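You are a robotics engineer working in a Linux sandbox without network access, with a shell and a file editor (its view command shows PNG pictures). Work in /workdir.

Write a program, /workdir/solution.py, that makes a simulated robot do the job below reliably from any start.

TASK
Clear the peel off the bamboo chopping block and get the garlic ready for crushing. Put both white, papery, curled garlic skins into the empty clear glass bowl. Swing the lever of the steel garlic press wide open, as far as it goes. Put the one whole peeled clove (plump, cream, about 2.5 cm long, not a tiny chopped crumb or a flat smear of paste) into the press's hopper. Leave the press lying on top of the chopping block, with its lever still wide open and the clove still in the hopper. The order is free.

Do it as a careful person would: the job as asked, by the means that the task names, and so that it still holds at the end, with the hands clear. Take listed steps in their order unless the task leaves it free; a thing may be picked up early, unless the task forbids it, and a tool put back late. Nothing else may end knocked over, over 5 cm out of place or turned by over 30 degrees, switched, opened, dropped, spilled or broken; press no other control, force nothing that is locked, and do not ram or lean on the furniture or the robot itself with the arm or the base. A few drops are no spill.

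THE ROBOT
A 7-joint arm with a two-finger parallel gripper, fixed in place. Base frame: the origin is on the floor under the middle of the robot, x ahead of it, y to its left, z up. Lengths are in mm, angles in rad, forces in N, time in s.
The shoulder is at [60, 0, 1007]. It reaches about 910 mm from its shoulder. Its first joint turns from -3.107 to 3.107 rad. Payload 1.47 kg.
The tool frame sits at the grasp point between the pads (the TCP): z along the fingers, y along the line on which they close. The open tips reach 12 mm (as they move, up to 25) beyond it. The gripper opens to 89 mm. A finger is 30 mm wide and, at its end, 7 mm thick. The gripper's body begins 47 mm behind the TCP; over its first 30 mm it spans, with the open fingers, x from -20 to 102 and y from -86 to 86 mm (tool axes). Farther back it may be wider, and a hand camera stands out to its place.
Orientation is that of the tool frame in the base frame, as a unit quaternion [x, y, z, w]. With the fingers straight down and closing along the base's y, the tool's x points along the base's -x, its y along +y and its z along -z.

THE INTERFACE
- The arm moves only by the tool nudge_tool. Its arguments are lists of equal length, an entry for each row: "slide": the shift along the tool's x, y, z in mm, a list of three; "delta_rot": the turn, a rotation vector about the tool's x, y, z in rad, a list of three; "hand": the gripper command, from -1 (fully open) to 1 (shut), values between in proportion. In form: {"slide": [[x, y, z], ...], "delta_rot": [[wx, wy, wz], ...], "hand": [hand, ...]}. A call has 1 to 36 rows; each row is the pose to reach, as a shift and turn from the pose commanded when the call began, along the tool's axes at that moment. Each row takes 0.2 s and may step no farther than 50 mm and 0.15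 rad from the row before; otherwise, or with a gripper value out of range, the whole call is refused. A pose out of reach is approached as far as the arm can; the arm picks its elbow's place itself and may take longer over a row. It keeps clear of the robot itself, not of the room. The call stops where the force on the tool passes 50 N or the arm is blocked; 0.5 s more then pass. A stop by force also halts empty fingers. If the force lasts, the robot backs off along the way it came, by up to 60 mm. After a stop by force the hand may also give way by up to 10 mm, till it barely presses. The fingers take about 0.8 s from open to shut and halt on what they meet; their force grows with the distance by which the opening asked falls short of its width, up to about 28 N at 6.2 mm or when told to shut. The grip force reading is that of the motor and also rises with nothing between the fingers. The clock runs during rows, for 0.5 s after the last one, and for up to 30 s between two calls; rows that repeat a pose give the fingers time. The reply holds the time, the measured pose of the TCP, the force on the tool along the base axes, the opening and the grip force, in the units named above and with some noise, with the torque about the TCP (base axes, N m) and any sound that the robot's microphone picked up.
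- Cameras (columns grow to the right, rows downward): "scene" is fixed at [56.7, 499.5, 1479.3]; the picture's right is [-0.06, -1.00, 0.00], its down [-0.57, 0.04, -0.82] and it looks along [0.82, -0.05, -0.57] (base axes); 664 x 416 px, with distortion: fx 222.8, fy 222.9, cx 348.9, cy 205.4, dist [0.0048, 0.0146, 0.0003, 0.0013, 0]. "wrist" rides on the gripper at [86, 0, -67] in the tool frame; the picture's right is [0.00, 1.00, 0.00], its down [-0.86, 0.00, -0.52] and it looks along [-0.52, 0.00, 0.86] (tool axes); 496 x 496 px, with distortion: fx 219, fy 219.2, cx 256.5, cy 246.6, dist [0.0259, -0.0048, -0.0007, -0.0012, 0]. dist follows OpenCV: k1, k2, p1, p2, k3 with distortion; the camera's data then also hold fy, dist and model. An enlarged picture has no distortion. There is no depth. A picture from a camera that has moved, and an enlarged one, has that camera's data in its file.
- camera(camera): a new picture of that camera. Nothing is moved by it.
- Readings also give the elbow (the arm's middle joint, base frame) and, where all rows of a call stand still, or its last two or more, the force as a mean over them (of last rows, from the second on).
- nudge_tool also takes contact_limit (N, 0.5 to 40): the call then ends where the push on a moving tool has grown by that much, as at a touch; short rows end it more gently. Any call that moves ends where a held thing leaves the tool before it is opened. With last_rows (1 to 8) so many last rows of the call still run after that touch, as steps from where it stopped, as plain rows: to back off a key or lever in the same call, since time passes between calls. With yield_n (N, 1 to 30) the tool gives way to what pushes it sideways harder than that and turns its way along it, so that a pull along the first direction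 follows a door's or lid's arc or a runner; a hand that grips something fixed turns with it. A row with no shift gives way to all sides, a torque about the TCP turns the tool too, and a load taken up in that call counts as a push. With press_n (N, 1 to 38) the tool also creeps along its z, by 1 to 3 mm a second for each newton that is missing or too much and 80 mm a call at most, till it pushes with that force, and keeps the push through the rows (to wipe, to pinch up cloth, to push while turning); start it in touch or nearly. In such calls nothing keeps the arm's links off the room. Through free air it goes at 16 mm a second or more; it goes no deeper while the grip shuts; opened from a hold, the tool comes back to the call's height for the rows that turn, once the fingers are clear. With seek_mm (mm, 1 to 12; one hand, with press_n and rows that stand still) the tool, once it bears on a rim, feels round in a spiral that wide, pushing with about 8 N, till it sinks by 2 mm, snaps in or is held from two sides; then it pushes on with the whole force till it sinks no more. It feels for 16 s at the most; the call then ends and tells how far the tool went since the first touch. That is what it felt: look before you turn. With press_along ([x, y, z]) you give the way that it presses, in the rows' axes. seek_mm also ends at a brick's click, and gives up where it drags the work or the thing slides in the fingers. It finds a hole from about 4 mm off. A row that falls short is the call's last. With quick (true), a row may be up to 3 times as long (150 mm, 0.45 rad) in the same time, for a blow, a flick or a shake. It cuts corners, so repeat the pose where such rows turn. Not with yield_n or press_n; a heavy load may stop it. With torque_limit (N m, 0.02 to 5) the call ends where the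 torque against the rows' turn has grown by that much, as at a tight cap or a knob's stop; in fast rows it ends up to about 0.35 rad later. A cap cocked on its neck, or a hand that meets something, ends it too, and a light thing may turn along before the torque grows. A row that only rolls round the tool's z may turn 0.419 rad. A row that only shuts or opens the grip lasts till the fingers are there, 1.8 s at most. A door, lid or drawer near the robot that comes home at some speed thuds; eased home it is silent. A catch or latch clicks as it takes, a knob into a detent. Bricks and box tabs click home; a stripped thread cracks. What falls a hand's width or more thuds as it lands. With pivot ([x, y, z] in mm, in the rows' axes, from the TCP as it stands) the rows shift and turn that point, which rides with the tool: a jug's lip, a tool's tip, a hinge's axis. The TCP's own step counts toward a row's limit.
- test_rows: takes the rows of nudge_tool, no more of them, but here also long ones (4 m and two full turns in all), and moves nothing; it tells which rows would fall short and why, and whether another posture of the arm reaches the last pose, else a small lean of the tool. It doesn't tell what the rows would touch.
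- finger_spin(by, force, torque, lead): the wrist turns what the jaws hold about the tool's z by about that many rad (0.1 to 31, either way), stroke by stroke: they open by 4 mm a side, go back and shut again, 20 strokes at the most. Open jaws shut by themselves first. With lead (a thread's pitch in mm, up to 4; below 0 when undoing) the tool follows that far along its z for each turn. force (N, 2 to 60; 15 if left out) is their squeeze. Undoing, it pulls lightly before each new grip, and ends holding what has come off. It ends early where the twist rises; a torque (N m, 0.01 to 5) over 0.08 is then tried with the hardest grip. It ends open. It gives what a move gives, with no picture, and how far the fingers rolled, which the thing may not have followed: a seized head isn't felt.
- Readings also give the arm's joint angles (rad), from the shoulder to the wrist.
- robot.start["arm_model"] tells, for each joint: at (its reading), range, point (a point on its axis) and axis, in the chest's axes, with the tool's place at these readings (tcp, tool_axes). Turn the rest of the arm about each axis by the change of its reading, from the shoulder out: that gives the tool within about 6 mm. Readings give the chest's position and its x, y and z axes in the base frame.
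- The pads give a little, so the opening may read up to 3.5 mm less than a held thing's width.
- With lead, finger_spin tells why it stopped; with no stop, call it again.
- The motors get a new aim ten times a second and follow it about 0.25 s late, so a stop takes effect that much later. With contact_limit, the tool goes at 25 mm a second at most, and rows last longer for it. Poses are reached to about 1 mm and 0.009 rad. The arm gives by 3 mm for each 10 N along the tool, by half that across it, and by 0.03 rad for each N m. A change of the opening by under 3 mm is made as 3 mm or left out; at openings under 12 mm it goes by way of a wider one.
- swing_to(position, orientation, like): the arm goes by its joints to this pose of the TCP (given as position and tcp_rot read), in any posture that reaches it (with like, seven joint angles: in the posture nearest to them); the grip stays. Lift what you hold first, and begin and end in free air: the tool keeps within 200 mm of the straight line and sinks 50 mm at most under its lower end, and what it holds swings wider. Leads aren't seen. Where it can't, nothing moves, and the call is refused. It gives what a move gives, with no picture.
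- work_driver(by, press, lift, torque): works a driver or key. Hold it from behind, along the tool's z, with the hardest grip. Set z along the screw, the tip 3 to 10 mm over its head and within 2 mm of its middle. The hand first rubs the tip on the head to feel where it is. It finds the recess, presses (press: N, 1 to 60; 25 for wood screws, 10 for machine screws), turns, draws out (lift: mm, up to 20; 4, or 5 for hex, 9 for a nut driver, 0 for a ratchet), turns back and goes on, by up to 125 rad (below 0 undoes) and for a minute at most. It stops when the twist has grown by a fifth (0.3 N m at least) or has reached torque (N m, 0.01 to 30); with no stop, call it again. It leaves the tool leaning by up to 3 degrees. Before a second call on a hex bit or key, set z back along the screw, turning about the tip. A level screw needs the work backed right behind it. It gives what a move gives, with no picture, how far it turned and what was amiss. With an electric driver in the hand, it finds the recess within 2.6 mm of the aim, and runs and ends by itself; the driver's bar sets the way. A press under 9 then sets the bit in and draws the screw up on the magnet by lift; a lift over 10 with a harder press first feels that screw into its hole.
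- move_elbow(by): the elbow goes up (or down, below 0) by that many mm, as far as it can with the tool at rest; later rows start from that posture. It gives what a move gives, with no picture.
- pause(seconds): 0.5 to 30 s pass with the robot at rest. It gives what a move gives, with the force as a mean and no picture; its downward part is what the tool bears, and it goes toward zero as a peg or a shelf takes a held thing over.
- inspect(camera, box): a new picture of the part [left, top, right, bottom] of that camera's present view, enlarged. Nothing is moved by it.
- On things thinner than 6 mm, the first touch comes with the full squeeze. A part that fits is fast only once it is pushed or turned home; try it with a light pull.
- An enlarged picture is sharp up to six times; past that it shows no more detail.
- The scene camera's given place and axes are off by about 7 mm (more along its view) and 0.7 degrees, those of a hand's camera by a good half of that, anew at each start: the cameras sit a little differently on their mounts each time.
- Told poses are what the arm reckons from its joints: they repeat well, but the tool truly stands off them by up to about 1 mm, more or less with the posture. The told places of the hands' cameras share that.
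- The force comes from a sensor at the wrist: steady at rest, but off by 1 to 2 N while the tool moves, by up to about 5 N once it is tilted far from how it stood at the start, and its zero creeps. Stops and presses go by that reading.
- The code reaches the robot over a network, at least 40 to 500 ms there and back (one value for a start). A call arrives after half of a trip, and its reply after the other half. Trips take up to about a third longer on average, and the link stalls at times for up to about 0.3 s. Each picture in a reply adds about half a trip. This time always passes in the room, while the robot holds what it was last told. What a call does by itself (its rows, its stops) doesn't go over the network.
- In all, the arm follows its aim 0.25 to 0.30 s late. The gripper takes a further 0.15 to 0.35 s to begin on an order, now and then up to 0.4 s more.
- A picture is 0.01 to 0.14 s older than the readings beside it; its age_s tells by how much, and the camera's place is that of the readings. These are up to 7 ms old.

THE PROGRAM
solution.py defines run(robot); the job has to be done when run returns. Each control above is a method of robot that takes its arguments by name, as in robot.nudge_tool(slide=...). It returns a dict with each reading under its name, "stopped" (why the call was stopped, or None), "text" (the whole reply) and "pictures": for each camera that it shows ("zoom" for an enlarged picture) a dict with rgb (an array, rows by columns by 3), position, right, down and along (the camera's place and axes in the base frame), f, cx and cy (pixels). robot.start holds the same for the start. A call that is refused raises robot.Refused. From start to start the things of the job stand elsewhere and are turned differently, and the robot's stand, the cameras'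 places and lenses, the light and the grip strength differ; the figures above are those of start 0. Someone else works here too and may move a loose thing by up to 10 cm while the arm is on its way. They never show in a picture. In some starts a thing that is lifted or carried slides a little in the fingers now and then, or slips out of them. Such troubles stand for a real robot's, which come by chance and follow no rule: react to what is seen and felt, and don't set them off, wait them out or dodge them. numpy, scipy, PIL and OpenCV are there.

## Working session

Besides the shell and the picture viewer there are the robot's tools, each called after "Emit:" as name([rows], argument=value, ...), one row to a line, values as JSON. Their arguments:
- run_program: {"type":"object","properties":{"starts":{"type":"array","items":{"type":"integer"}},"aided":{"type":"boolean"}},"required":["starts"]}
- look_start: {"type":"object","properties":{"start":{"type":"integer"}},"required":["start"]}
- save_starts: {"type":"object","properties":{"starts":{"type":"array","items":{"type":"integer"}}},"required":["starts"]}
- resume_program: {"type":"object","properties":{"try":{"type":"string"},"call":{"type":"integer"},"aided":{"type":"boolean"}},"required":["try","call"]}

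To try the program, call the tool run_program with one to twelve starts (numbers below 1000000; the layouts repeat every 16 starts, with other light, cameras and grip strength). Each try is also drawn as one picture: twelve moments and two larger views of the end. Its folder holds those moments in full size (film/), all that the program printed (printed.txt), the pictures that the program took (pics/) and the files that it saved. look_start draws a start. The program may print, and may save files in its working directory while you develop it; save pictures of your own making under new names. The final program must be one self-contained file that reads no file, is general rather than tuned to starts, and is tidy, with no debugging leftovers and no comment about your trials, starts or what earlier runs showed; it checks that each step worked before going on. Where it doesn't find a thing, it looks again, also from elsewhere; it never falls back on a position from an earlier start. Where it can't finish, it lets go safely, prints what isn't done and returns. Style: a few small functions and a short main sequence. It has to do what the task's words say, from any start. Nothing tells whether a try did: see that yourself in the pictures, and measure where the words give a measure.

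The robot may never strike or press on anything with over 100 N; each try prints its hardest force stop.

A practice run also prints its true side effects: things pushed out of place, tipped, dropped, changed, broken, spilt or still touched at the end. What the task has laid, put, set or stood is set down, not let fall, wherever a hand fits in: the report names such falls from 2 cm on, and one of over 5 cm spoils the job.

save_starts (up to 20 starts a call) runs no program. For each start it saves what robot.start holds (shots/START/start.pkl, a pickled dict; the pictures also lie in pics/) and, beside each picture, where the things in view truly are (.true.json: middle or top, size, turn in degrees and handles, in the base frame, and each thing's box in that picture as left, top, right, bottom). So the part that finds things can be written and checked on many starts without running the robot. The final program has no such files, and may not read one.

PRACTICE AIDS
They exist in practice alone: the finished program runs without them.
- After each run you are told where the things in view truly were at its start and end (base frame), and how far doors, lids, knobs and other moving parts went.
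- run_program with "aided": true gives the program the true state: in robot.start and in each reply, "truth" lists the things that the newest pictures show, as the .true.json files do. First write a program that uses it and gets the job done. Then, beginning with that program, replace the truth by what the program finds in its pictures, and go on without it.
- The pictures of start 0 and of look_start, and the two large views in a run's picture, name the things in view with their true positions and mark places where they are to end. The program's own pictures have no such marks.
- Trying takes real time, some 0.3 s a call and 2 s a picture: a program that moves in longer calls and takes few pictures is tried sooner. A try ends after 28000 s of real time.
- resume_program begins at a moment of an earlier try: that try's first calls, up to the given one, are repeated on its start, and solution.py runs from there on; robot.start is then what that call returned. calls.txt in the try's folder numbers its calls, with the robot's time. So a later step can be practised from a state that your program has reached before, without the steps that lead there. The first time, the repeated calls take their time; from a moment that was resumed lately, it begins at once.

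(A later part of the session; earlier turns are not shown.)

Emit:
run_program(starts=[3008,3009,3010,3011,3012,3013,3014,3015], aided=false)

```text
start 3008: the program ran to its end; ended at 329 s after 194 calls; force stops 1, the hardest at 50 N; side effects: none; picture: runs/043_start3008/film.png
truly, at the start (base frame, mm): garlic skin middle [738.0, 218.0, 929.0], turned 116.0 degrees; glass scraps bowl middle [709.0, -84.0, 913.0], turned -90.0 degrees; garlic skin middle [574.0, 294.0, 931.0], turned 179.0 degrees; garlic press lever middle [563.0, -265.0, 916.0], turned to -0.0 degrees (shut 0.0, open 140.0); peeled garlic clove middle [618.0, 274.0, 930.0], turned -90.0 degrees; garlic press hopper top [613.0, -237.0, 884.0], turned -151.0 degrees; garlic press middle [558.0, -268.0, 901.0], turned -151.0 degrees; chopping block top top [618.0, 274.0, 923.0], turned -90.0 degrees; garlic paste middle [472.0, 213.0, 925.0]; garlic paste middle [460.0, 281.0, 924.0]; garlic paste middle [489.0, 251.0, 925.0]; crumb of garlic middle [516.0, 298.0, 926.0], turned -90.0 degrees; crumb of garlic middle [515.0, 333.0, 927.0], turned -90.0 degrees
truly, at the end (base frame, mm): garlic skin middle [719.0, -85.0, 891.0], turned -170.0 degrees; glass scraps bowl middle [709.0, -84.0, 913.0], turned -90.0 degrees; garlic skin middle [693.0, -82.0, 893.0], turned -179.0 degrees; garlic press lever middle [560.0, 35.0, 1012.0], turned to 140.0 degrees (shut 0.0, open 140.0); peeled garlic clove middle [551.0, 122.0, 935.0], turned -145.0 degrees; garlic press hopper top [554.0, 123.0, 927.0], turned 94.0 degrees; garlic press middle [550.0, 186.0, 944.0], turned 94.0 degrees; chopping block top top [618.0, 274.0, 923.0], turned -90.0 degrees; crumb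 of garlic middle [502.0, 168.0, 925.0], turned -90.0 degrees; crumb of garlic middle [478.0, 193.0, 925.0], turned -90.0 degrees; garlic paste middle [472.0, 213.0, 925.0]; garlic paste middle [489.0, 251.0, 925.0]; garlic paste middle [460.0, 281.0, 924.0]; crumb of garlic middle [516.0, 298.0, 926.0], turned -90.0 degrees; crumb of garlic middle [504.0, 314.0, 925.0], turned -90.0 degrees; crumb of garlic middle [516.0, 333.0, 927.0], turned -90.0 degrees
truly, parts that move: garlic press lever turns from 0 (shut) to 140 (open) degrees: -0 at the start, -0 to 140 on the way, 140 at the end; dial turns from 0 (shut) to 355 (open) degrees: 0 at the start, 0 to 0 on the way, 0 at the end; second utensil unit drawer slides from 0 (shut) to 475 (open) mm: 0 at the start, 0 to 0 on the way, 0 at the end
Setback: the thing slid away between the fingers.
Done: both skins in the bowl, the press on the block, the lever wide open, the clove in the hopper.

start 3009: the program ran to its end; ended at 329 s after 201 calls; force stops 0; side effects: none; picture: runs/043_start3009/film.png
truly, at the start (base frame, mm): garlic skin middle [523.0, 136.0, 929.0], turned 40.0 degrees; glass scraps bowl middle [603.0, -27.0, 913.0], turned 114.0 degrees; garlic skin middle [583.0, 365.0, 931.0], turned 172.0 degrees; garlic press lever middle [518.0, -187.0, 916.0], turned to -0.0 degrees (shut 0.0, open 140.0); peeled garlic clove middle [518.0, 324.0, 930.0], turned -90.0 degrees; garlic press hopper top [461.0, -195.0, 885.0], turned 8.0 degrees; garlic press middle [523.0, -187.0, 901.0], turned 8.0 degrees; chopping block top top [518.0, 324.0, 923.0], turned -90.0 degrees; garlic paste middle [372.0, 263.0, 925.0]; garlic paste middle [360.0, 331.0, 924.0]; garlic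 paste middle [389.0, 302.0, 925.0]; crumb of garlic middle [416.0, 348.0, 926.0], turned -90.0 degrees; crumb of garlic middle [404.0, 364.0, 925.0], turned -90.0 degrees; crumb of garlic middle [415.0, 383.0, 927.0], turned -90.0 degrees; bamboo chopping block middle [518.0, 324.0, 901.0], turned -90.0 degrees
truly, at the end (base frame, mm): garlic skin middle [585.0, -31.0, 892.0], turned 4.0 degrees; glass scraps bowl middle [603.0, -27.0, 913.0], turned 114.0 degrees; garlic skin middle [618.0, -28.0, 893.0], turned -177.0 degrees; garlic press lever middle [472.0, 99.0, 1012.0], turned to 140.0 degrees (shut 0.0, open 140.0); peeled garlic clove middle [466.0, 194.0, 933.0], turned -30.0 degrees; garlic press hopper top [465.0, 187.0, 927.0], turned 94.0 degrees; garlic press middle [461.0, 250.0, 944.0], turned 94.0 degrees; chopping block top top [518.0, 324.0, 923.0], turned -90.0 degrees; crumb of garlic middle [402.0, 218.0, 925.0], turned -90.0 degrees; crumb of garlic middle [378.0, 243.0, 925.0], turned -90.0 degrees; garlic paste middle [372.0, 263.0, 925.0]; garlic paste middle [389.0, 302.0, 925.0]; garlic paste middle [360.0, 331.0, 924.0]; crumb of garlic middle [416.0, 348.0, 926.0], turned -90.0 degrees; crumb of garlic middle [404.0, 364.0, 925.0], turned -90.0 degrees; crumb of garlic middle [416.0, 383.0, 927.0], turned -90.0 degrees
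truly, parts that move: garlic press lever turns from 0 (shut) to 140 (open) degrees: -0 at the start, -0 to 140 on the way, 140 at the end; dial turns from 0 (shut) to 355 (open) degrees: 0 at the start, 0 to 0 on the way, 0 at the end
Setback: what was carried slipped out.
Setback: the thing slid away between the fingers.
Done: both skins in the bowl, the press on the block, the lever wide open, the clove in the hopper.

start 3010: the program ran to its end; ended at 442 s after 246 calls; force stops 0; side effects: none; picture: runs/043_start3010/film.png
truly, at the start (base frame, mm): garlic skin middle [627.0, 50.0, 929.0], turned -98.0 degrees; glass scraps bowl middle [532.0, -163.0, 913.0], turned 114.0 degrees; garlic skin middle [613.0, 132.0, 931.0], turned -180.0 degrees; garlic press lever middle [351.0, -219.0, 916.0], turned to -0.0 degrees (shut 0.0, open 140.0); peeled garlic clove middle [467.0, 224.0, 930.0], turned -90.0 degrees; garlic press hopper top [325.0, -270.0, 885.0], turned 62.0 degrees; garlic press middle [354.0, -214.0, 901.0], turned 62.0 degrees; chopping block top top [468.0, 224.0, 923.0], turned -90.0 degrees; kitchen paper sheet middle [440.0, -430.0, 880.0], its own corners [[329.0, -326.0, 880.0], [341.0, -545.0, 880.0], [551.0, -534.0, 880.0], [539.0, -315.0, 880.0]], 100% lying open; silicone spatula middle [695.0, -220.0, 886.0], turned 91.0 degrees
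truly, at the end (base frame, mm): garlic skin middle [516.0, -152.0, 890.0], turned 141.0 degrees; glass scraps bowl middle [526.0, -160.0, 913.0], turned 116.0 degrees; garlic skin middle [546.0, -171.0, 893.0], turned 161.0 degrees; garlic press lever middle [370.0, 424.0, 1012.0], turned to 140.0 degrees (shut 0.0, open 140.0); garlic press hopper top [437.0, 367.0, 927.0], turned -40.0 degrees; garlic press middle [485.0, 326.0, 944.0], turned -40.0 degrees; chopping block top top [468.0, 224.0, 923.0], turned -90.0 degrees; kitchen paper sheet middle [440.0, -430.0, 880.0], its own corners [[329.0, -326.0, 880.0], [341.0, -545.0, 880.0], [551.0, -534.0, 880.0], [539.0, -315.0, 880.0]], 100% lying open; crumb of garlic middle [352.0, 118.0, 925.0], turned -90.0 degrees; silicone spatula middle [695.0, -220.0, 886.0], turned 91.0 degrees; crumb of garlic middle [328.0, 143.0, 925.0], turned -90.0 degrees; garlic paste middle [322.0, 163.0, 925.0]
truly, parts that move: garlic press lever turns from 0 (shut) to 140 (open) degrees: -0 at the start, -0 to 140 on the way, 140 at the end; top utensil unit drawer slides from 0 (shut) to 475 (open) mm: 0 at the start, 0 to 0 on the way, 0 at the end; hob power key slides from 0 (shut) to 2 (open) mm: -0 at the start, -0 to -0 on the way, -0 at the end; minus key slides from 0 (shut) to 2 (open) mm: -0 at the start, -0 to -0 on the way, -0 at the end; plus key slides from 0 (shut) to 2 (open) mm: -0 at the start, -0 to -0 on the way, -0 at the end
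Setback: what was carried slipped out.
Done: both skins in the bowl, the press on the block, the lever wide open, the clove in the hopper.

start 3011: the program ran to its end; ended at 327 s after 160 calls; force stops 0; side effects: none; picture: runs/043_start3011/film.png
truly, at the start (base frame, mm): garlic skin middle [674.0, 280.0, 929.0], turned 65.0 degrees; glass scraps bowl middle [627.0, -132.0, 913.0], turned 85.0 degrees; garlic skin middle [560.0, 233.0, 931.0], turned -16.0 degrees; garlic press lever middle [441.0, -182.0, 916.0], turned to -0.0 degrees (shut 0.0, open 140.0); peeled garlic clove middle [517.0, 224.0, 930.0], turned -90.0 degrees; garlic press hopper top [498.0, -186.0, 885.0], turned 176.0 degrees; garlic press middle [435.0, -182.0, 901.0], turned 176.0 degrees; chopping block top top [518.0, 224.0, 923.0], turned -90.0 degrees; garlic paste middle [372.0, 163.0, 925.0]; garlic paste middle [389.0, 202.0, 925.0]; garlic paste middle [360.0, 231.0, 924.0]; crumb of garlic middle [416.0, 248.0, 926.0], turned -90.0 degrees; crumb of garlic middle [415.0, 283.0, 927.0], turned -90.0 degrees
truly, at the end (base frame, mm): garlic skin middle [649.0, -134.0, 892.0], turned 13.0 degrees; glass scraps bowl middle [627.0, -132.0, 913.0], turned 85.0 degrees; garlic skin middle [612.0, -129.0, 893.0], turned -4.0 degrees; garlic press lever middle [421.0, 426.0, 1012.0], turned to 140.0 degrees (shut 0.0, open 140.0); peeled garlic clove middle [485.0, 357.0, 935.0], turned -6.0 degrees; garlic press hopper top [483.0, 363.0, 927.0], turned -46.0 degrees; garlic press middle [527.0, 318.0, 944.0], turned -46.0 degrees; chopping block top top [518.0, 224.0, 923.0], turned -90.0 degrees; crumb of garlic middle [416.0, 283.0, 927.0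], turned -90.0 degrees; crumb of garlic middle [404.0, 264.0, 925.0], turned -90.0 degrees; crumb of garlic middle [416.0, 248.0, 926.0], turned -90.0 degrees; garlic paste middle [360.0, 231.0, 924.0]; garlic paste middle [389.0, 202.0, 925.0]; garlic paste middle [372.0, 163.0, 925.0]; crumb of garlic middle [402.0, 118.0, 925.0], turned -90.0 degrees; bamboo chopping block middle [518.0, 224.0, 901.0], turned -90.0 degrees
truly, parts that move: garlic press lever turns from 0 (shut) to 140 (open) degrees: -0 at the start, -0 to 140 on the way, 140 at the end; salt mill top turns from 0 (shut) to 360 (open) degrees: 0 at the start, 0 to 0 on the way, 0 at the end; hob power key slides from 0 (shut) to 2 (open) mm: -0 at the start, -0 to -0 on the way, -0 at the end; minus key slides from 0 (shut) to 2 (open) mm: -0 at the start, -0 to -0 on the way, -0 at the end; plus key slides from 0 (shut) to 2 (open) mm: -0 at the start, -0 to -0 on the way, -0 at the end; front right zone key slides from 0 (shut) to 2 (open) mm: -0 at the start, -0 to -0 on the way, -0 at the end
Done: both skins in the bowl, the press on the block, the lever wide open, the clove in the hopper.

start 3012: the program ran to its end; ended at 281 s after 149 calls; force stops 0; side effects: none; picture: runs/043_start3012/film.png
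truly, at the start (base frame, mm): garlic skin middle [576.0, 123.0, 929.0], turned -41.0 degrees; glass scraps bowl middle [536.0, -205.0, 913.0], turned 70.0 degrees; garlic skin middle [426.0, 36.0, 931.0], turned 40.0 degrees; garlic press lever middle [366.0, -301.0, 916.0], turned to -0.0 degrees (shut 0.0, open 140.0); peeled garlic clove middle [467.0, 124.0, 930.0], turned -90.0 degrees; garlic press hopper top [364.0, -243.0, 885.0], turned -89.0 degrees; garlic press middle [366.0, -306.0, 901.0], turned -89.0 degrees; chopping block top top [468.0, 124.0, 923.0], turned -90.0 degrees; crumb of garlic middle [328.0, 43.0, 925.0], turned -90.0 degrees; garlic paste middle [322.0, 63.0, 925.0]
truly, at the end (base frame, mm): glass scraps bowl middle [536.0, -205.0, 913.0], turned 70.0 degrees; garlic skin middle [554.0, -213.0, 893.0], turned -37.0 degrees; garlic press lever middle [323.0, 305.0, 1012.0], turned to 140.0 degrees (shut 0.0, open 140.0); peeled garlic clove middle [399.0, 257.0, 935.0], turned 31.0 degrees; garlic press hopper top [399.0, 260.0, 927.0], turned -30.0 degrees; garlic press middle [454.0, 229.0, 944.0], turned -30.0 degrees; chopping block top top [468.0, 124.0, 923.0], turned -90.0 degrees; crumb of garlic middle [354.0, 164.0, 925.0], turned -90.0 degrees; garlic paste middle [310.0, 131.0, 924.0]; crumb of garlic middle [366.0, 183.0, 927.0], turned -90.0 degrees; crumb of garlic middle [366.0, 148.0, 926.0], turned -90.0 degrees; garlic paste middle [339.0, 102.0, 925.0]; garlic paste middle [322.0, 63.0, 925.0]; crumb of garlic middle [351.0, 18.0, 925.0], turned -90.0 degrees; bamboo chopping block middle [468.0, 124.0, 901.0], turned -90.0 degrees; hob power key middle [395.0, 495.0, 885.0], slid to -0.0 (shut 0.0, open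 2.0)
truly, parts that move: garlic press lever turns from 0 (shut) to 140 (open) degrees: -0 at the start, -0 to 140 on the way, 140 at the end; front right zone key slides from 0 (shut) to 2 (open) mm: -0 at the start, -0 to -0 on the way, -0 at the end; hob power key slides from 0 (shut) to 2 (open) mm: -0 at the start, -0 to -0 on the way, -0 at the end; minus key slides from 0 (shut) to 2 (open) mm: -0 at the start, -0 to -0 on the way, -0 at the end
Done: both skins in the bowl, the press on the block, the lever wide open, the clove in the hopper.

start 3013: the program ran to its end; ended at 267 s after 151 calls; force stops 0; side effects: none; picture: runs/043_start3013/film.png
truly, at the start (base frame, mm): garlic skin middle [645.0, 269.0, 929.0], turned -99.0 degrees; glass scraps bowl middle [631.0, -16.0, 913.0], turned 39.0 degrees; garlic skin middle [446.0, 177.0, 931.0], turned 130.0 degrees; garlic press lever middle [422.0, -163.0, 916.0], turned to -0.0 degrees (shut 0.0, open 140.0); peeled garlic clove middle [568.0, 324.0, 930.0], turned -90.0 degrees; garlic press hopper top [429.0, -106.0, 885.0], turned -98.0 degrees; garlic press middle [421.0, -168.0, 901.0], turned -98.0 degrees; chopping block top top [568.0, 324.0, 923.0], turned -90.0 degrees; crumb of garlic middle [428.0, 243.0, 925.0], turned -90.0 degrees; garlic paste middle [422.0, 263.0, 925.0]; garlic paste middle [439.0, 301.0, 925.0]; garlic paste middle [410.0, 331.0, 924.0]; crumb of garlic middle [466.0, 348.0, 926.0], turned -90.0 degrees; crumb of garlic middle [454.0, 364.0, 925.0], turned -90.0 degrees; crumb of garlic middle [465.0, 383.0, 927.0], turned -90.0 degrees; bamboo chopping block middle [568.0, 324.0, 901.0], turned -90.0 degrees
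truly, at the end (base frame, mm): garlic skin middle [646.0, -16.0, 891.0], turned -180.0 degrees; glass scraps bowl middle [631.0, -16.0, 913.0], turned 39.0 degrees; garlic skin middle [618.0, -15.0, 893.0], turned -174.0 degrees; garlic press lever middle [486.0, 83.0, 1012.0], turned to 140.0 degrees (shut 0.0, open 140.0); peeled garlic clove middle [479.0, 172.0, 933.0], turned 106.0 degrees; garlic press hopper top [487.0, 171.0, 927.0], turned 89.0 degrees; garlic press middle [488.0, 234.0, 944.0], turned 89.0 degrees; chopping block top top [568.0, 324.0, 923.0], turned -90.0 degrees; crumb of garlic middle [452.0, 218.0, 925.0], turned -90.0 degrees; crumb of garlic middle [428.0, 243.0, 925.0], turned -90.0 degrees; garlic paste middle [422.0, 263.0, 925.0]; garlic paste middle [439.0, 301.0, 925.0]; garlic paste middle [410.0, 331.0, 924.0]; crumb of garlic middle [466.0, 348.0, 926.0], turned -90.0 degrees; crumb of garlic middle [454.0, 364.0, 925.0], turned -90.0 degrees; crumb of garlic middle [466.0, 383.0, 927.0], turned -90.0 degrees
truly, parts that move: garlic press lever turns from 0 (shut) to 140 (open) degrees: -0 at the start, -0 to 140 on the way, 140 at the end; plus key slides from 0 (shut) to 2 (open) mm: -0 at the start, -0 to -0 on the way, -0 at the end; minus key slides from 0 (shut) to 2 (open) mm: -0 at the start, -0 to -0 on the way, -0 at the end; front right zone key slides from 0 (shut) to 2 (open) mm: -0 at the start, -0 to -0 on the way, -0 at the end; hob power key slides from 0 (shut) to 2 (open) mm: -0 at the start, -0 to -0 on the way, -0 at the end; top utensil unit drawer slides from 0 (shut) to 475 (open) mm: 0 at the start, 0 to 0 on the way, 0 at the end
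Done: both skins in the bowl, the press on the block, the lever wide open, the clove in the hopper.

start 3014: the program ran to its end; ended at 266 s after 151 calls; force stops 0; side effects: none; picture: runs/043_start3014/film.png
truly, at the start (base frame, mm): garlic skin middle [535.0, 64.0, 929.0], turned -13.0 degrees; glass scraps bowl middle [566.0, -281.0, 913.0], turned -179.0 degrees; garlic skin middle [664.0, -18.0, 931.0], turned 52.0 degrees; garlic press lever middle [407.0, -327.0, 916.0], turned to -0.0 degrees (shut 0.0, open 140.0); peeled garlic clove middle [517.0, 174.0, 930.0], turned -90.0 degrees; garlic press hopper top [424.0, -272.0, 885.0], turned -107.0 degrees; garlic press middle [405.0, -333.0, 901.0], turned -107.0 degrees; chopping block top top [517.0, 174.0, 923.0], turned -90.0 degrees; garlic paste middle [372.0, 113.0, 925.0]; garlic paste middle [389.0, 152.0, 925.0]; garlic paste middle [360.0, 181.0, 924.0]; crumb of garlic middle [416.0, 198.0, 926.0], turned -90.0 degrees; crumb of garlic middle [404.0, 214.0, 925.0], turned -90.0 degrees
truly, at the end (base frame, mm): garlic skin middle [585.0, -290.0, 892.0], turned -8.0 degrees; glass scraps bowl middle [566.0, -281.0, 913.0], turned -179.0 degrees; garlic skin middle [551.0, -275.0, 893.0], turned -20.0 degrees; garlic press lever middle [614.0, -16.0, 1012.0], turned to 140.0 degrees (shut 0.0, open 140.0); peeled garlic clove middle [607.0, 66.0, 935.0], turned -51.0 degrees; garlic press hopper top [605.0, 72.0, 927.0], turned 95.0 degrees; garlic press middle [600.0, 135.0, 944.0], turned 95.0 degrees; chopping block top top [518.0, 174.0, 923.0], turned -90.0 degrees; crumb of garlic middle [401.0, 68.0, 925.0], turned -90.0 degrees; crumb of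 garlic middle [378.0, 93.0, 925.0], turned -90.0 degrees; garlic paste middle [372.0, 113.0, 925.0]; garlic paste middle [389.0, 152.0, 925.0]; crumb of garlic middle [416.0, 198.0, 926.0], turned -90.0 degrees; bamboo chopping block middle [518.0, 174.0, 901.0], turned -90.0 degrees; garlic paste middle [360.0, 181.0, 924.0]; crumb of garlic middle [404.0, 214.0, 925.0], turned -90.0 degrees
truly, parts that move: garlic press lever turns from 0 (shut) to 140 (open) degrees: -0 at the start, -0 to 140 on the way, 140 at the end; plus key slides from 0 (shut) to 2 (open) mm: -0 at the start, -0 to -0 on the way, -0 at the end; minus key slides from 0 (shut) to 2 (open) mm: -0 at the start, -0 to -0 on the way, -0 at the end; hob power key slides from 0 (shut) to 2 (open) mm: -0 at the start, -0 to -0 on the way, -0 at the end; top utensil unit drawer slides from 0 (shut) to 475 (open) mm: 0 at the start, 0 to 0 on the way, 0 at the end; dial turns from 0 (shut) to 355 (open) degrees: 0 at the start, 0 to 0 on the way, 0 at the end; second utensil unit drawer slides from 0 (shut) to 475 (open) mm: 0 at the start, 0 to 0 on the way, 0 at the end
Done: both skins in the bowl, the press on the block, the lever wide open, the clove in the hopper.

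start 3015: the program ran to its end; ended at 313 s after 150 calls; force stops 0; side effects: none; picture: runs/043_start3015/film.png
truly, at the start (base frame, mm): garlic skin middle [637.0, 218.0, 929.0], turned 59.0 degrees; glass scraps bowl middle [597.0, -72.0, 913.0], turned -62.0 degrees; garlic skin middle [559.0, 306.0, 931.0], turned -125.0 degrees; garlic press lever middle [445.0, -243.0, 916.0], turned to -0.0 degrees (shut 0.0, open 140.0); peeled garlic clove middle [518.0, 274.0, 930.0], turned -90.0 degrees; garlic press hopper top [390.0, -261.0, 885.0], turned 18.0 degrees; garlic press middle [450.0, -242.0, 901.0], turned 18.0 degrees; chopping block top top [518.0, 274.0, 923.0], turned -90.0 degrees
truly, at the end (base frame, mm): garlic skin middle [583.0, -71.0, 891.0], turned 11.0 degrees; glass scraps bowl middle [597.0, -72.0, 913.0], turned -62.0 degrees; garlic skin middle [622.0, -76.0, 893.0], turned -174.0 degrees; garlic press lever middle [456.0, 59.0, 1012.0], turned to 140.0 degrees (shut 0.0, open 140.0); peeled garlic clove middle [460.0, 150.0, 933.0], turned -5.0 degrees; garlic press hopper top [458.0, 147.0, 927.0], turned 89.0 degrees; garlic press middle [460.0, 210.0, 944.0], turned 89.0 degrees; chopping block top top [518.0, 274.0, 923.0], turned -90.0 degrees; crumb of garlic middle [402.0, 168.0, 925.0], turned -90.0 degrees; crumb of garlic middle [378.0, 193.0, 925.0], turned -90.0 degrees; garlic paste middle [372.0, 213.0, 925.0]; garlic paste middle [389.0, 252.0, 925.0]; garlic paste middle [360.0, 281.0, 924.0]; crumb of garlic middle [416.0, 298.0, 926.0], turned -90.0 degrees; crumb of garlic middle [404.0, 314.0, 925.0], turned -90.0 degrees; crumb of garlic middle [416.0, 333.0, 927.0], turned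 -90.0 degrees
truly, parts that move: garlic press lever turns from 0 (shut) to 140 (open) degrees: -0 at the start, -0 to 140 on the way, 140 at the end; top utensil unit drawer slides from 0 (shut) to 475 (open) mm: 0 at the start, 0 to 0 on the way, 0 at the end; second utensil unit drawer slides from 0 (shut) to 475 (open) mm: 0 at the start, 0 to 0 on the way, 0 at the end
Done: both skins in the bowl, the press on the block, the lever wide open, the clove in the hopper.
```

```bash
cd /workdir && cmp dev/main.py solution.py && echo same; ls runs | tail -12; ls runs/043_start3010 runs/043_start3010/pics | head -80; cat runs/043_start3010/printed.txt; cat runs/043_start3012/printed.txt
```

```text
same
041_start2039
041_start2047
042_start2037
042_start2042
043_start3008
043_start3009
043_start3010
043_start3011
043_start3012
043_start3013
043_start3014
043_start3015
runs/043_start3010:
calls.txt
film
film.png
pics
printed.txt
solution.py

runs/043_start3010/pics:
000_scene.json
000_scene.png
000_wrist.json
000_wrist.png
004_wrist.json
004_wrist.png
007_wrist.json
007_wrist.png
011_wrist.json
011_wrist.png
015_wrist.json
015_wrist.png
019_zoom.json
019_zoom.png
023_zoom.json
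023_zoom.png
026_zoom.json
026_zoom.png
030_zoom.json
030_zoom.png
034_zoom.json
034_zoom.png
037_zoom.json
037_zoom.png
038_zoom.json
038_zoom.png
042_zoom.json
042_zoom.png
046_zoom.json
046_zoom.png
061_zoom.json
061_zoom.png
071_zoom.json
071_zoom.png
072_zoom.json
072_zoom.png
076_zoom.json
076_zoom.png
080_zoom.json
080_zoom.png
100_zoom.json
100_zoom.png
101_zoom.json
101_zoom.png
104_zoom.json
104_zoom.png
108_zoom.json
108_zoom.png
111_zoom.json
111_zoom.png
115_zoom.json
115_zoom.png
118_zoom.json
118_zoom.png
121_zoom.json
121_zoom.png
125_zoom.json
125_zoom.png
128_zoom.json
128_zoom.png
141_zoom.json
141_zoom.png
144_zoom.json
144_zoom.png
145_zoom.json
145_zoom.png
148_zoom.json
148_zoom.png
152_zoom.json
152_zoom.png
155_zoom.json
Setback: what was carried slipped out.
Done: both skins in the bowl, the press on the block, the lever wide open, the clove in the hopper.
Done: both skins in the bowl, the press on the block, the lever wide open, the clove in the hopper.
```

```bash
cd /workdir && sed -n 1,420p solution.py
```

```text
"""Puts the garlic skins into the glass bowl, lays the press open on the chopping block and loads the clove.

Lengths are in mm, angles in rad. A pose of the hand is [x, y, z of the finger tips, yaw, lean along x, lean along y].
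A place of a thing is [x, y, z of what it stands on, heading]; the press's origin is under its hinge.
"""
from contextlib import suppress
from functools import partial
from itertools import chain, product
from types import SimpleNamespace

import cv2
import numpy as np
from scipy import ndimage
from scipy.optimize import least_squares
from scipy.spatial.transform import Rotation

UP = np.array([0.0, 0.0, 1.0])
FULL_OPEN, PINCH_OPEN, TIP_LENGTH = 89.0, 33.0, 25.0
WRIST_BACK, WRIST_SIDE, ARM_REACH = 272.0, 76.0, 644.0
CAMERA_FROM_TIPS, CAMERA_TILT = np.array([86.0, 0.0, -92.0]), 0.54
SURVEY = [((370, -220, 320), np.pi, -CAMERA_TILT), ((370, 220, 320), np.pi, -CAMERA_TILT),
          ((440, 30, 270), np.pi / 2, 0.0), ((440, -30, 270), 3 * np.pi / 2, 0.0)]
SURVEY_SHIFTS = [(0, 0, 0), (60, -130, 30), (60, 130, 30)]
VIEWPOINTS = [(-60, 0, 0), (-70, 80, 0), (-70, -80, 0), (50, 0, 0)]
WORK_MIDDLE, WORK_HALF = (550, 0), (330, 600)
TRIES = 16
UNREADABLE = (ValueError, cv2.error)  # what a picture with too little in it raises

BLOCK_HALF, BLOCK_HEIGHT = np.array([175.0, 225.0]), 43.0
BOWL_RADIUS, BOWL_HEIGHT, BOWL_FLOOR = 70.0, 65.0, 5.0
HINGE, HOPPER, PRESS_GRIP = np.array([0, 0, 35.5]), np.array([25.0, 0, 29]), np.array([31.0, 0, 6])
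PRESS_LENGTH, LEVER_GRIP, ROLL_GRIP, LEVER_SLANT, WIDE_OPEN = 181.0, 125.0, 150.0, np.radians(67), np.radians(140)
# Length, width, and brightness, yellowness and olive tint against the wood, each with its spread.
LOOKS = {"skin": ((32, 17.5, 0.15, -0.22, -0.12), (5, 2.8, 0.21, 0.035, 0.025)),
         "clove": ((25.5, 18.5, 0.18, -0.05, 0.03), (3.5, 2.2, 0.21, 0.02, 0.018))}
# How far along it the fingers may stand, in shares of their opening; ahead of the clove they would meet the lever.
GRIP_OFFSETS = {"skin": (0, -0.12, 0.12, -0.24, 0.24), "clove": (0, -0.12, -0.24)}


class Setback(Exception):
    """A step did not work out; the hand lets go, and the step begins again with a new look."""


class Missing(Setback):
    """A thing was looked for from all sides in vain; the step is given up."""


def expect(condition, complaint):
    if not condition:
        raise Setback(complaint)


# ---------------------------------------------------------------- geometry

def heading(angle):
    return np.stack([np.cos(angle), np.sin(angle), np.zeros_like(angle)], -1)


def wrap(angle, period=2 * np.pi):
    return (angle + period / 2) % period - period / 2


def apart(a, b):
    """Distance seen from above."""
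    return np.linalg.norm(a[..., :2] - b[..., :2], axis=-1)


def off_line(point, start, end):
    """Distance from a line segment, seen from above."""
    start, way = start[..., :2], end[..., :2] - start[..., :2]
    share = np.clip(np.sum((point[..., :2] - start) * way, -1) / (np.sum(way ** 2, -1) + 1e-9), 0, 1)
    return apart(start + share[..., None] * way, point)


def placed(points, place):
    """Points of a thing in the base frame, for one place or for many."""
    points, place = np.asarray(points, float), np.asarray(place, float)
    place = place.reshape(place.shape[:-1] + (1,) * (points.ndim - 1) + (4,))
    flat = (points[..., 0] + 1j * points[..., 1]) * np.exp(1j * place[..., 3])
    return np.stack([flat.real, flat.imag, points[..., 2] + 0 * flat.real], -1) + place[..., :3]


def relative(points, place):
    """Points of the base frame in the axes of a thing."""
    return placed(points - place[:3], [0, 0, 0, -place[3]])


def grid(middle, half, step):
    x, y = np.meshgrid(*(np.arange(-h, h + step / 2, step) for h in np.broadcast_to(half, 2)))
    return np.stack([x, y, 0 * x], -1) + middle[:3]


def pose_at(tips, yaw, pitch=0.0):
    return np.r_[tips, yaw, pitch * heading(yaw)[:2]]


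def raised(pose, by):
    return pose + np.r_[by * UP, 0, 0, 0]


def tool_axes(pose):
    return (Rotation.from_rotvec([pose[5], -pose[4], 0]) * Rotation.from_euler("ZY", [pose[3], np.pi])).as_matrix()


def backed(pose, by):
    return pose - np.r_[by * tool_axes(pose)[:, 2], 0, 0, 0]


# ---------------------------------------------------------------- the hand's camera

class View:
    """A picture of the hand's camera; mount is the error of the camera's told place and axes."""

    def __init__(self, picture, tcp, axes, opening, mount):
        self.rgb, self.tcp, self.axes, self.opening = picture["rgb"], tcp, axes, opening
        self.lens = np.array([[picture["f"], 0, picture["cx"]], [0, picture.get("fy", picture["f"]), picture["cy"]],
                              [0, 0, 1]])
        self.dist = np.array(picture.get("dist", np.zeros(5)), float)
        self.told = picture["position"], np.stack([picture[k] for k in ("right", "down", "along")], 1)
        r, g, b = np.log(cv2.GaussianBlur(self.rgb.astype(np.float32), (0, 0), 0.7) + 4).transpose(2, 0, 1)
        self.tones = np.dstack([(r + g + b) / 3, (r + g) / 2 - b, r - g])
        self.edges = edge_field(self.tones, 1.5)
        self.remount(mount)
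        self.hide_hand()

    def remount(self, mount):
        position, frame = self.told
        self.position = position + frame @ mount[:3]
        self.frame = frame @ Rotation.from_rotvec(mount[3:]).as_matrix()

    def project(self, points):
        local = (points - self.position) @ self.frame
        x, y = np.moveaxis(np.clip(local[..., :2] / np.maximum(local[..., 2:], 1.0), -2.5, 2.5), -1, 0)
        k1, k2, p1, p2, _ = self.dist
        r2 = x * x + y * y
        radial = 1 + k1 * r2 + k2 * r2 * r2
        bent = np.stack([x * radial + 2 * p1 * x * y + p2 * (r2 + 2 * x * x),
                         y * radial + 2 * p2 * x * y + p1 * (r2 + 2 * y * y)], -1)
        return bent * np.diag(self.lens)[:2] + self.lens[:2, 2]

    def sights(self, pixels):
        """Unit rays through pixels, in the camera's axes."""
        flat = cv2.undistortPoints(np.reshape(pixels, (-1, 1, 2)).astype(float), self.lens, self.dist)[:, 0]
        rays = np.c_[flat, np.ones(len(flat))]
        return rays / np.linalg.norm(rays, axis=1, keepdims=True)

    def sample(self, image, points):
        return cv2.remap(image, self.project(points).astype(np.float32), None, cv2.INTER_LINEAR)

    def hide(self, points):
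        cv2.fillConvexPoly(self.free, cv2.convexHull(self.project(points).reshape(-1, 2).astype(np.int32)), 0)

    def hide_hand(self):
        self.free = np.ones(self.rgb.shape[:2], np.uint8)
        gap = self.opening / 2
        tip = np.sqrt(55 ** 2 - (gap - 9) ** 2) - 28
        boxes = [((-22, 24), (-95, 95), (-60, -42))]
        for side in (-1, 1):
            boxes += [((-18, 18), side * np.array([gap - 2, gap + 10]), (-30, tip)),
                      ((-18, 18), side * np.array([gap - 2, gap + 22]), (-45, tip - 18)),
                      ((-18, 20), side * np.array([gap - 12, gap + 44]), (-55, tip - 45))]
        for box in boxes:
            self.hide(np.stack(np.meshgrid(*box), -1) @ self.axes.T + self.tcp)


def matched_sights(views):
    sift = cv2.SIFT_create(1500, contrastThreshold=0.008)
    found = [sift.detectAndCompute(cv2.cvtColor(v.rgb, cv2.COLOR_RGB2GRAY), v.free) for v in views]
    pairs = []
    for i, j in zip(*np.tril_indices(len(views), -1)):
        good = [a for a, b in cv2.BFMatcher().knnMatch(found[i][1], found[j][1], k=2) if a.distance < 0.8 * b.distance]
        if good:
            pairs.append((views[i], views[i].sights([found[i][0][m.queryIdx].pt for m in good]),
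                          views[j], views[j].sights([found[j][0][m.trainIdx].pt for m in good])))
    return pairs


def cross_sights(pairs):
    """Where each pair of rays comes closest, and the angle by which they miss."""
    points, misses = [], []
    for first, a, second, b in pairs:
        a, b, base = a @ first.frame.T, b @ second.frame.T, second.position - first.position
        normal = np.cross(a, b)
        square = np.sum(normal ** 2, 1) + 1e-9
        far_a, far_b = (np.sum(np.cross(base, ray) * normal, 1) / square for ray in (b, a))
        points.append((first.position + far_a[:, None] * a + second.position + far_b[:, None] * b) / 2)
        misses.append(normal @ base / np.sqrt(square) / np.hypot(far_a, far_b))
    return np.concatenate(points), np.concatenate(misses)


def calibrate(views):
    """The mount that makes the views agree, and the heights of the points that they share."""
    pairs, scale, error = matched_sights(views), np.repeat([3, 0.006], 3), np.zeros(6)

    def misses(guess, keep):
        for view in views:
            view.remount(guess * scale)
        return np.r_[cross_sights(pairs)[1][keep] / 0.0015, guess]

    for gate in (0.03, 0.008, 0.004):
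        points, miss = cross_sights(pairs)
        keep = (np.abs(miss) < gate) & (np.abs(points[:, 2] - np.median(points[:, 2])) < 120)
        error = least_squares(misses, error, args=(keep,), loss="cauchy", f_scale=gate / 0.004).x
        misses(error, keep)
    return error * scale, cross_sights(pairs)[0][keep, 2]


def counter_height(heights):
    """The level with the most points on it and on a block's top above it."""
    levels = np.arange(heights.min(), heights.max(), 0.5)[:, None]
    votes = [np.exp(-((heights - levels - step) / 4) ** 2).sum(1) for step in (0, BLOCK_HEIGHT)]
    return levels[np.argmax(votes[0] * votes[1]), 0]


# ---------------------------------------------------------------- rigid things, found by their edges

def wire(*lines, step, weight=1.0):
    """Strokes along lines and their mirror images, each as two ends of x, y, z and a weight (below 0: no edge)."""
    strokes = []
    for line in lines:
        for a, b in zip(line[:-1], line[1:]):
            stops = np.linspace([*a, weight], [*b, weight], max(2, round(np.linalg.norm(np.subtract(a, b)) / step) + 1))
            strokes += list(zip(stops[:-1], stops[1:]))
    return np.concatenate([strokes, np.multiply(strokes, [1, -1, 1, 1])])


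def lever_wire(angle):
    """The sides of the lever's upper face, which is its back when shut and its belly when thrown over."""
    face = 41 if angle < np.pi / 2 else 29
    strokes = wire([(-4, 9.5, face), (PRESS_LENGTH, 9.5, face + 2)], step=6)
    strokes[..., :3] = (strokes[..., :3] - HINGE) @ Rotation.from_euler("y", angle).as_matrix() + HINGE
    return strokes


# A model is a list of parts, all of which have to show.
BLOCK = [wire(BLOCK_HALF[[0, 1, 1]] * [(1, 0, 0), (1, 1, 0), (-1, 1, 0), (-1, 0, 0)], step=12)]
BOWL = [wire((BOWL_RADIUS - 1) * heading(np.linspace(0, np.pi, 37)) + (BOWL_HEIGHT - 1) * UP, step=6)]
HOPPER_SIDES = wire([(7.5, 10, 29), (7.5, 15.5, 29), (42.5, 15.5, 29), (42.5, 10, 29)], [(-6, 15, 40), (6, 15, 40)],
                    step=2.5)
LEVER_BLANKS = [wire([(5, 2, 41), (175, 2, 43)], step=6, weight=-0.7),
                wire([(-40, 9.5, 41), (-14, 9.5, 41)], [(191, 9.5, 43), (217, 9.5, 43)], step=5, weight=-1)]
SHUT_PRESS = [HOPPER_SIDES,
              np.concatenate([lever_wire(0), *LEVER_BLANKS]),
              wire([(-4, 0, 41), (-4, 9, 41)], [(PRESS_LENGTH, 0, 43), (PRESS_LENGTH, 9, 43)], step=2.5)]
OPEN_PRESS = [HOPPER_SIDES,
              wire([(7.5, 0, 29), (7.5, 10, 29)], [(42.5, 0, 29), (42.5, 10, 29)], step=1.5),
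              wire([(46, 9.5, 28), (105, 9.5, 15), (180, 9.5, 8.5)], step=8)]
PRESS_PROFILE = [[[(7.5, 15.5, 29), (7.5, 15.5, 0), (44, 15.5, 0), (44, 15.5, 11)],
                  [(6, 15, 40), (-6, 15, 40), (-6, 15, 24)]],
                 [[(8, 9.5, 42), (PRESS_LENGTH, 9.5, 44), (PRESS_LENGTH, 9.5, 36), (50, 9.5, 33)]],
                 [[(47, 9.5, 24), (105, 9.5, 14), (180, 9.5, 7.5), (180, 9.5, 0), (105, 9.5, 4), (47, 9.5, 11)]]]


def shut_lie(side, pitch):
    """The model and the grip of a shut press that is rolled onto a side (-1, 0, 1) and pitched handle down."""
    turn = Rotation.from_euler("xy", [side * np.pi / 2, pitch + 0.04 * abs(side)]).as_matrix()
    profile = [np.split(wire(*lines, step=5), 2)[int(side < 0)] for lines in PRESS_PROFILE]
    rise = -np.min(np.concatenate(profile)[..., :3] * (1, -1, 1) @ turn[2]) * UP
    model = [np.dstack([part[..., :3] @ turn.T + rise, part[..., 3:]]) for part in (profile if side else SHUT_PRESS)]
    grip = turn @ ((70, -8 * side, 25) if side else PRESS_GRIP) + rise
    return SimpleNamespace(model=model, grip=grip, side=side, pitch=pitch, shut=True)


UPRIGHT = [shut_lie(0, 0), SimpleNamespace(model=OPEN_PRESS, grip=PRESS_GRIP, side=0, pitch=0, shut=False)]
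FALLEN = [shut_lie(side, pitch) for side in (0, -1, 1) for pitch in (0, 0.33, -0.28, -0.42) if side or pitch]


def edge_field(tones, blur):
    """How clearly an edge runs through each pixel, as a vector that points along twice its direction."""
    down, across = np.gradient(cv2.GaussianBlur(tones[..., :2], (0, 0), 0.6), axis=(0, 1))
    slope = across + 1j * down
    field = -np.sum(slope ** 2, 2) / (np.sum(np.abs(slope) ** 2, 2) + 0.05 ** 2)
    return cv2.GaussianBlur(np.dstack([field.real, field.imag]), (0, 0), blur)


def stroke_vectors(ends, strokes):
    """The edge field that strokes with these ends would have."""
    way = ends[..., 1, :] - ends[..., 0, :]
    return heading(2 * np.arctan2(way[..., 1], way[..., 0]))[..., :2] * strokes[:, 0, 3:]


def disc(radius):
    return cv2.getStructuringElement(cv2.MORPH_ELLIPSE, (2 * radius + 1,) * 2)


def sweep(views, model, middle, half, count=3, turns=np.arange(0, 2 * np.pi, 0.05), step=2.0):
    """The likeliest rough places of a model on the level of middle."""
    strokes = np.concatenate(model)
    reach = int(np.hypot(*strokes[..., :2].T).max() / step) + 2
    points = grid(middle[:3] + np.median(strokes[..., 2]) * UP, np.add(half, reach * step), step)
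    seen = [cv2.erode(v.sample(v.free, points), disc(3))[..., None] for v in views]
    field = sum(edge_field(v.sample(v.tones, points), 0.7) * s for v, s in zip(views, seen))
    field /= sum(seen) + np.float32(0.5)
    scores = []
    for ends in placed(strokes, np.outer(turns, [0, 0, 0, 1])):
        stencil = np.zeros((2 * reach + 1, 2 * reach + 1, 2), np.float32)
        x, y, _ = np.round(ends.mean(1).T / step).astype(int) + reach
        np.add.at(stencil, (y, x), stroke_vectors(ends, strokes))
        scores.append(cv2.matchTemplate(field, stencil, cv2.TM_CCORR))
    best, turn, places = np.max(scores, 0), np.argmax(scores, 0), []
    for _ in range(count):
        y, x = np.unravel_index(best.argmax(), best.shape)
        places.append(np.r_[points[y + reach, x + reach, :2], middle[2], turns[turn[y, x]]])
        cv2.circle(best, (int(x), int(y)), int(30 / step), 0, -1)
    return places


def agreement(views, model, places):
    """How well the views show the model at each of the places, from 0 to 1."""
    parts = []
    for strokes in model:
        total, count = 0.3, 1.0
        for view in views:
            ends = view.project(placed(strokes, places))
            pixels = ends.mean(-2).astype(np.float32)
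            seen, edges = (cv2.remap(image, pixels, None, cv2.INTER_LINEAR) for image in (view.free, view.edges))
            total = total + np.sum(seen * np.sum(edges * stroke_vectors(ends, strokes), -1), 1)
            count = count + np.sum(seen * (strokes[:, 0, 3] > 0), 1)
        parts.append(np.clip(total / count, 0.02, 1))
    return np.exp(np.mean(np.log(parts), 0))


def settle(views, model, place):
    """The place near the given one at which the model agrees best, and its agreement."""
    steps = np.linspace(-1, 1, 9)
    steps = np.stack(np.meshgrid(steps, steps, 0, 1.5 * steps / np.concatenate(model).max()), -1).reshape(-1, 4)
    for span in (6, 6, 3, 1):
        scores = agreement(views, model, place + span * steps)
        place = place + span * steps[scores.argmax()]
    return SimpleNamespace(place=place, score=scores.max(), model=model)


# ---------------------------------------------------------------- bits of garlic, found by their outlines

def crispness(tones, seen):
    """How far the slopes of the colour stand out of the ground's grain."""
    tones = np.dstack([cv2.GaussianBlur(tones[..., k], (0, 0), blur) for k, blur in enumerate((0.8, 1.3, 1.3))])
    slopes = np.stack(np.gradient(tones - cv2.GaussianBlur(tones, (0, 0), 3), axis=(0, 1)), 2)
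    plain = seen
    for _ in range(4):
        weights = np.linalg.inv(np.cov(slopes[plain][::7].reshape(-1, 3).T)).astype(np.float32)
        crisp = np.sqrt(np.sum(slopes @ weights * slopes, (2, 3)) / 6)
        plain = seen & (crisp < 2)
    return crisp * seen


def enclosed(edges):
    patches, _ = ndimage.label(cv2.morphologyEx(np.uint8(edges), cv2.MORPH_CLOSE, disc(3)) == 0)
    ground = (np.bincount(patches.ravel())[patches] > 4000) & (patches > 0)
    return cv2.dilate(cv2.erode(np.uint8(~ground), disc(11)), disc(8))


def outlines(mask):
    return cv2.findContours(np.uint8(mask), cv2.RETR_LIST, cv2.CHAIN_APPROX_NONE)[0]


def smooth_patches(edges):
    """Outlines of what lies between the edges, also where these have a gap; they part a bit from its neighbours."""
    cores, _ = ndimage.label(cv2.erode(np.uint8(~edges), disc(8)))
    areas = np.bincount(cores.ravel())
    small = np.flatnonzero((areas > 30) & (areas < 1500))
    return [outlines(cv2.dilate(np.uint8(cores == k), disc(11)))[0] for k in small]


def describe(points, tones, sharpness):
    light, yellow, red = np.median(tones, 0)
    unlike = np.linalg.norm(tones[:, 1:] - (yellow, red), axis=1)
    points = points[unlike <= max(0.1, np.median(unlike))]
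    spread, axes = np.linalg.eigh(np.cov(points[:, :2].T))
    size = 4 * np.sqrt(spread[::-1])
    looks = np.r_[size, light, yellow, yellow - red]
    misfits = {kind: np.sum(((looks - usual) / leeway) ** 2) for kind, (usual, leeway) in LOOKS.items()}
    kind, score = min(misfits, key=misfits.get), sharpness * np.sqrt(len(points) / 1400)
    likely = misfits[kind] < min(11, 5 * (score - 2.2))
    return SimpleNamespace(place=np.r_[points.mean(0), np.arctan2(axes[1, 1], axes[0, 1])], size=size, looks=looks,
                           score=score, misfit=misfits[kind], kind=kind if likely else "scrap")


def find_bits(view, middle, half, wood):
    """The small things that lie on the level of middle, the clearest first."""
    points = grid(middle, half, 0.5)
    seen = cv2.erode(view.sample(view.free, points + 7 * UP), disc(6)) > 0
    if seen.mean() < 0.05:
        return []
    tones = view.sample(view.tones, points + 7 * UP)
    crisp = crispness(tones, seen)
    ridge = np.log(cv2.dilate(crisp, disc(2)) + 0.1)
    tones = cv2.GaussianBlur(tones, (0, 0), 1.5) - wood
    pale = cv2.morphologyEx(np.uint8(seen & (tones[..., 2] - tones[..., 1] > 0.07)), cv2.MORPH_OPEN, disc(5))
    whole, bits = ndimage.binary_erosion(seen), []

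    def described(*lists):
        for outline in chain(*lists):
            rim = outline[:, 0, 1], outline[:, 0, 0]
            if 200 < cv2.contourArea(outline) < 9000 and whole[rim].all():
                blob = cv2.drawContours(np.zeros_like(pale), [outline], 0, 1, -1) > 0
                yield describe(points[blob], tones[blob], np.exp(ridge[rim].mean()))

    found = list(described(outlines(pale), *(outlines(enclosed(crisp > level)) for level in (1.9, 2.4, 3, 4, 5.5))))
    found += [b for b in described(*(smooth_patches(crisp > level) for level in (2.4, 3, 4))) if b.kind == "clove"]
    for bit in sorted(found, key=lambda b: (b.kind == "scrap", -b.score)):
        if bit.score > 2.2 and all(apart(bit.place, other.place) > 14 for other in bits):
            bits.append(bit)
    return bits


def bit_outline(bit):
    return placed(heading(np.arange(0, 2 * np.pi, 0.2)) * np.r_[bit.size / 2, 0] + 7 * UP, bit.place)


# ---------------------------------------------------------------- the arm

class Arm:
    def __init__(self, robot):
        self.robot, self.state, self.jaws, self.mount = robot, robot.start, FULL_OPEN, np.zeros(6)
        self.shoulder = np.array(robot.start["chest position"]) + robot.start["arm_model"]["point"][0]
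        self.safe_height = self.shoulder[2] + 140
        self.finder = View(robot.start["pictures"]["wrist"], self.tcp, self.axes, self.jaws, self.mount)

    @property
```

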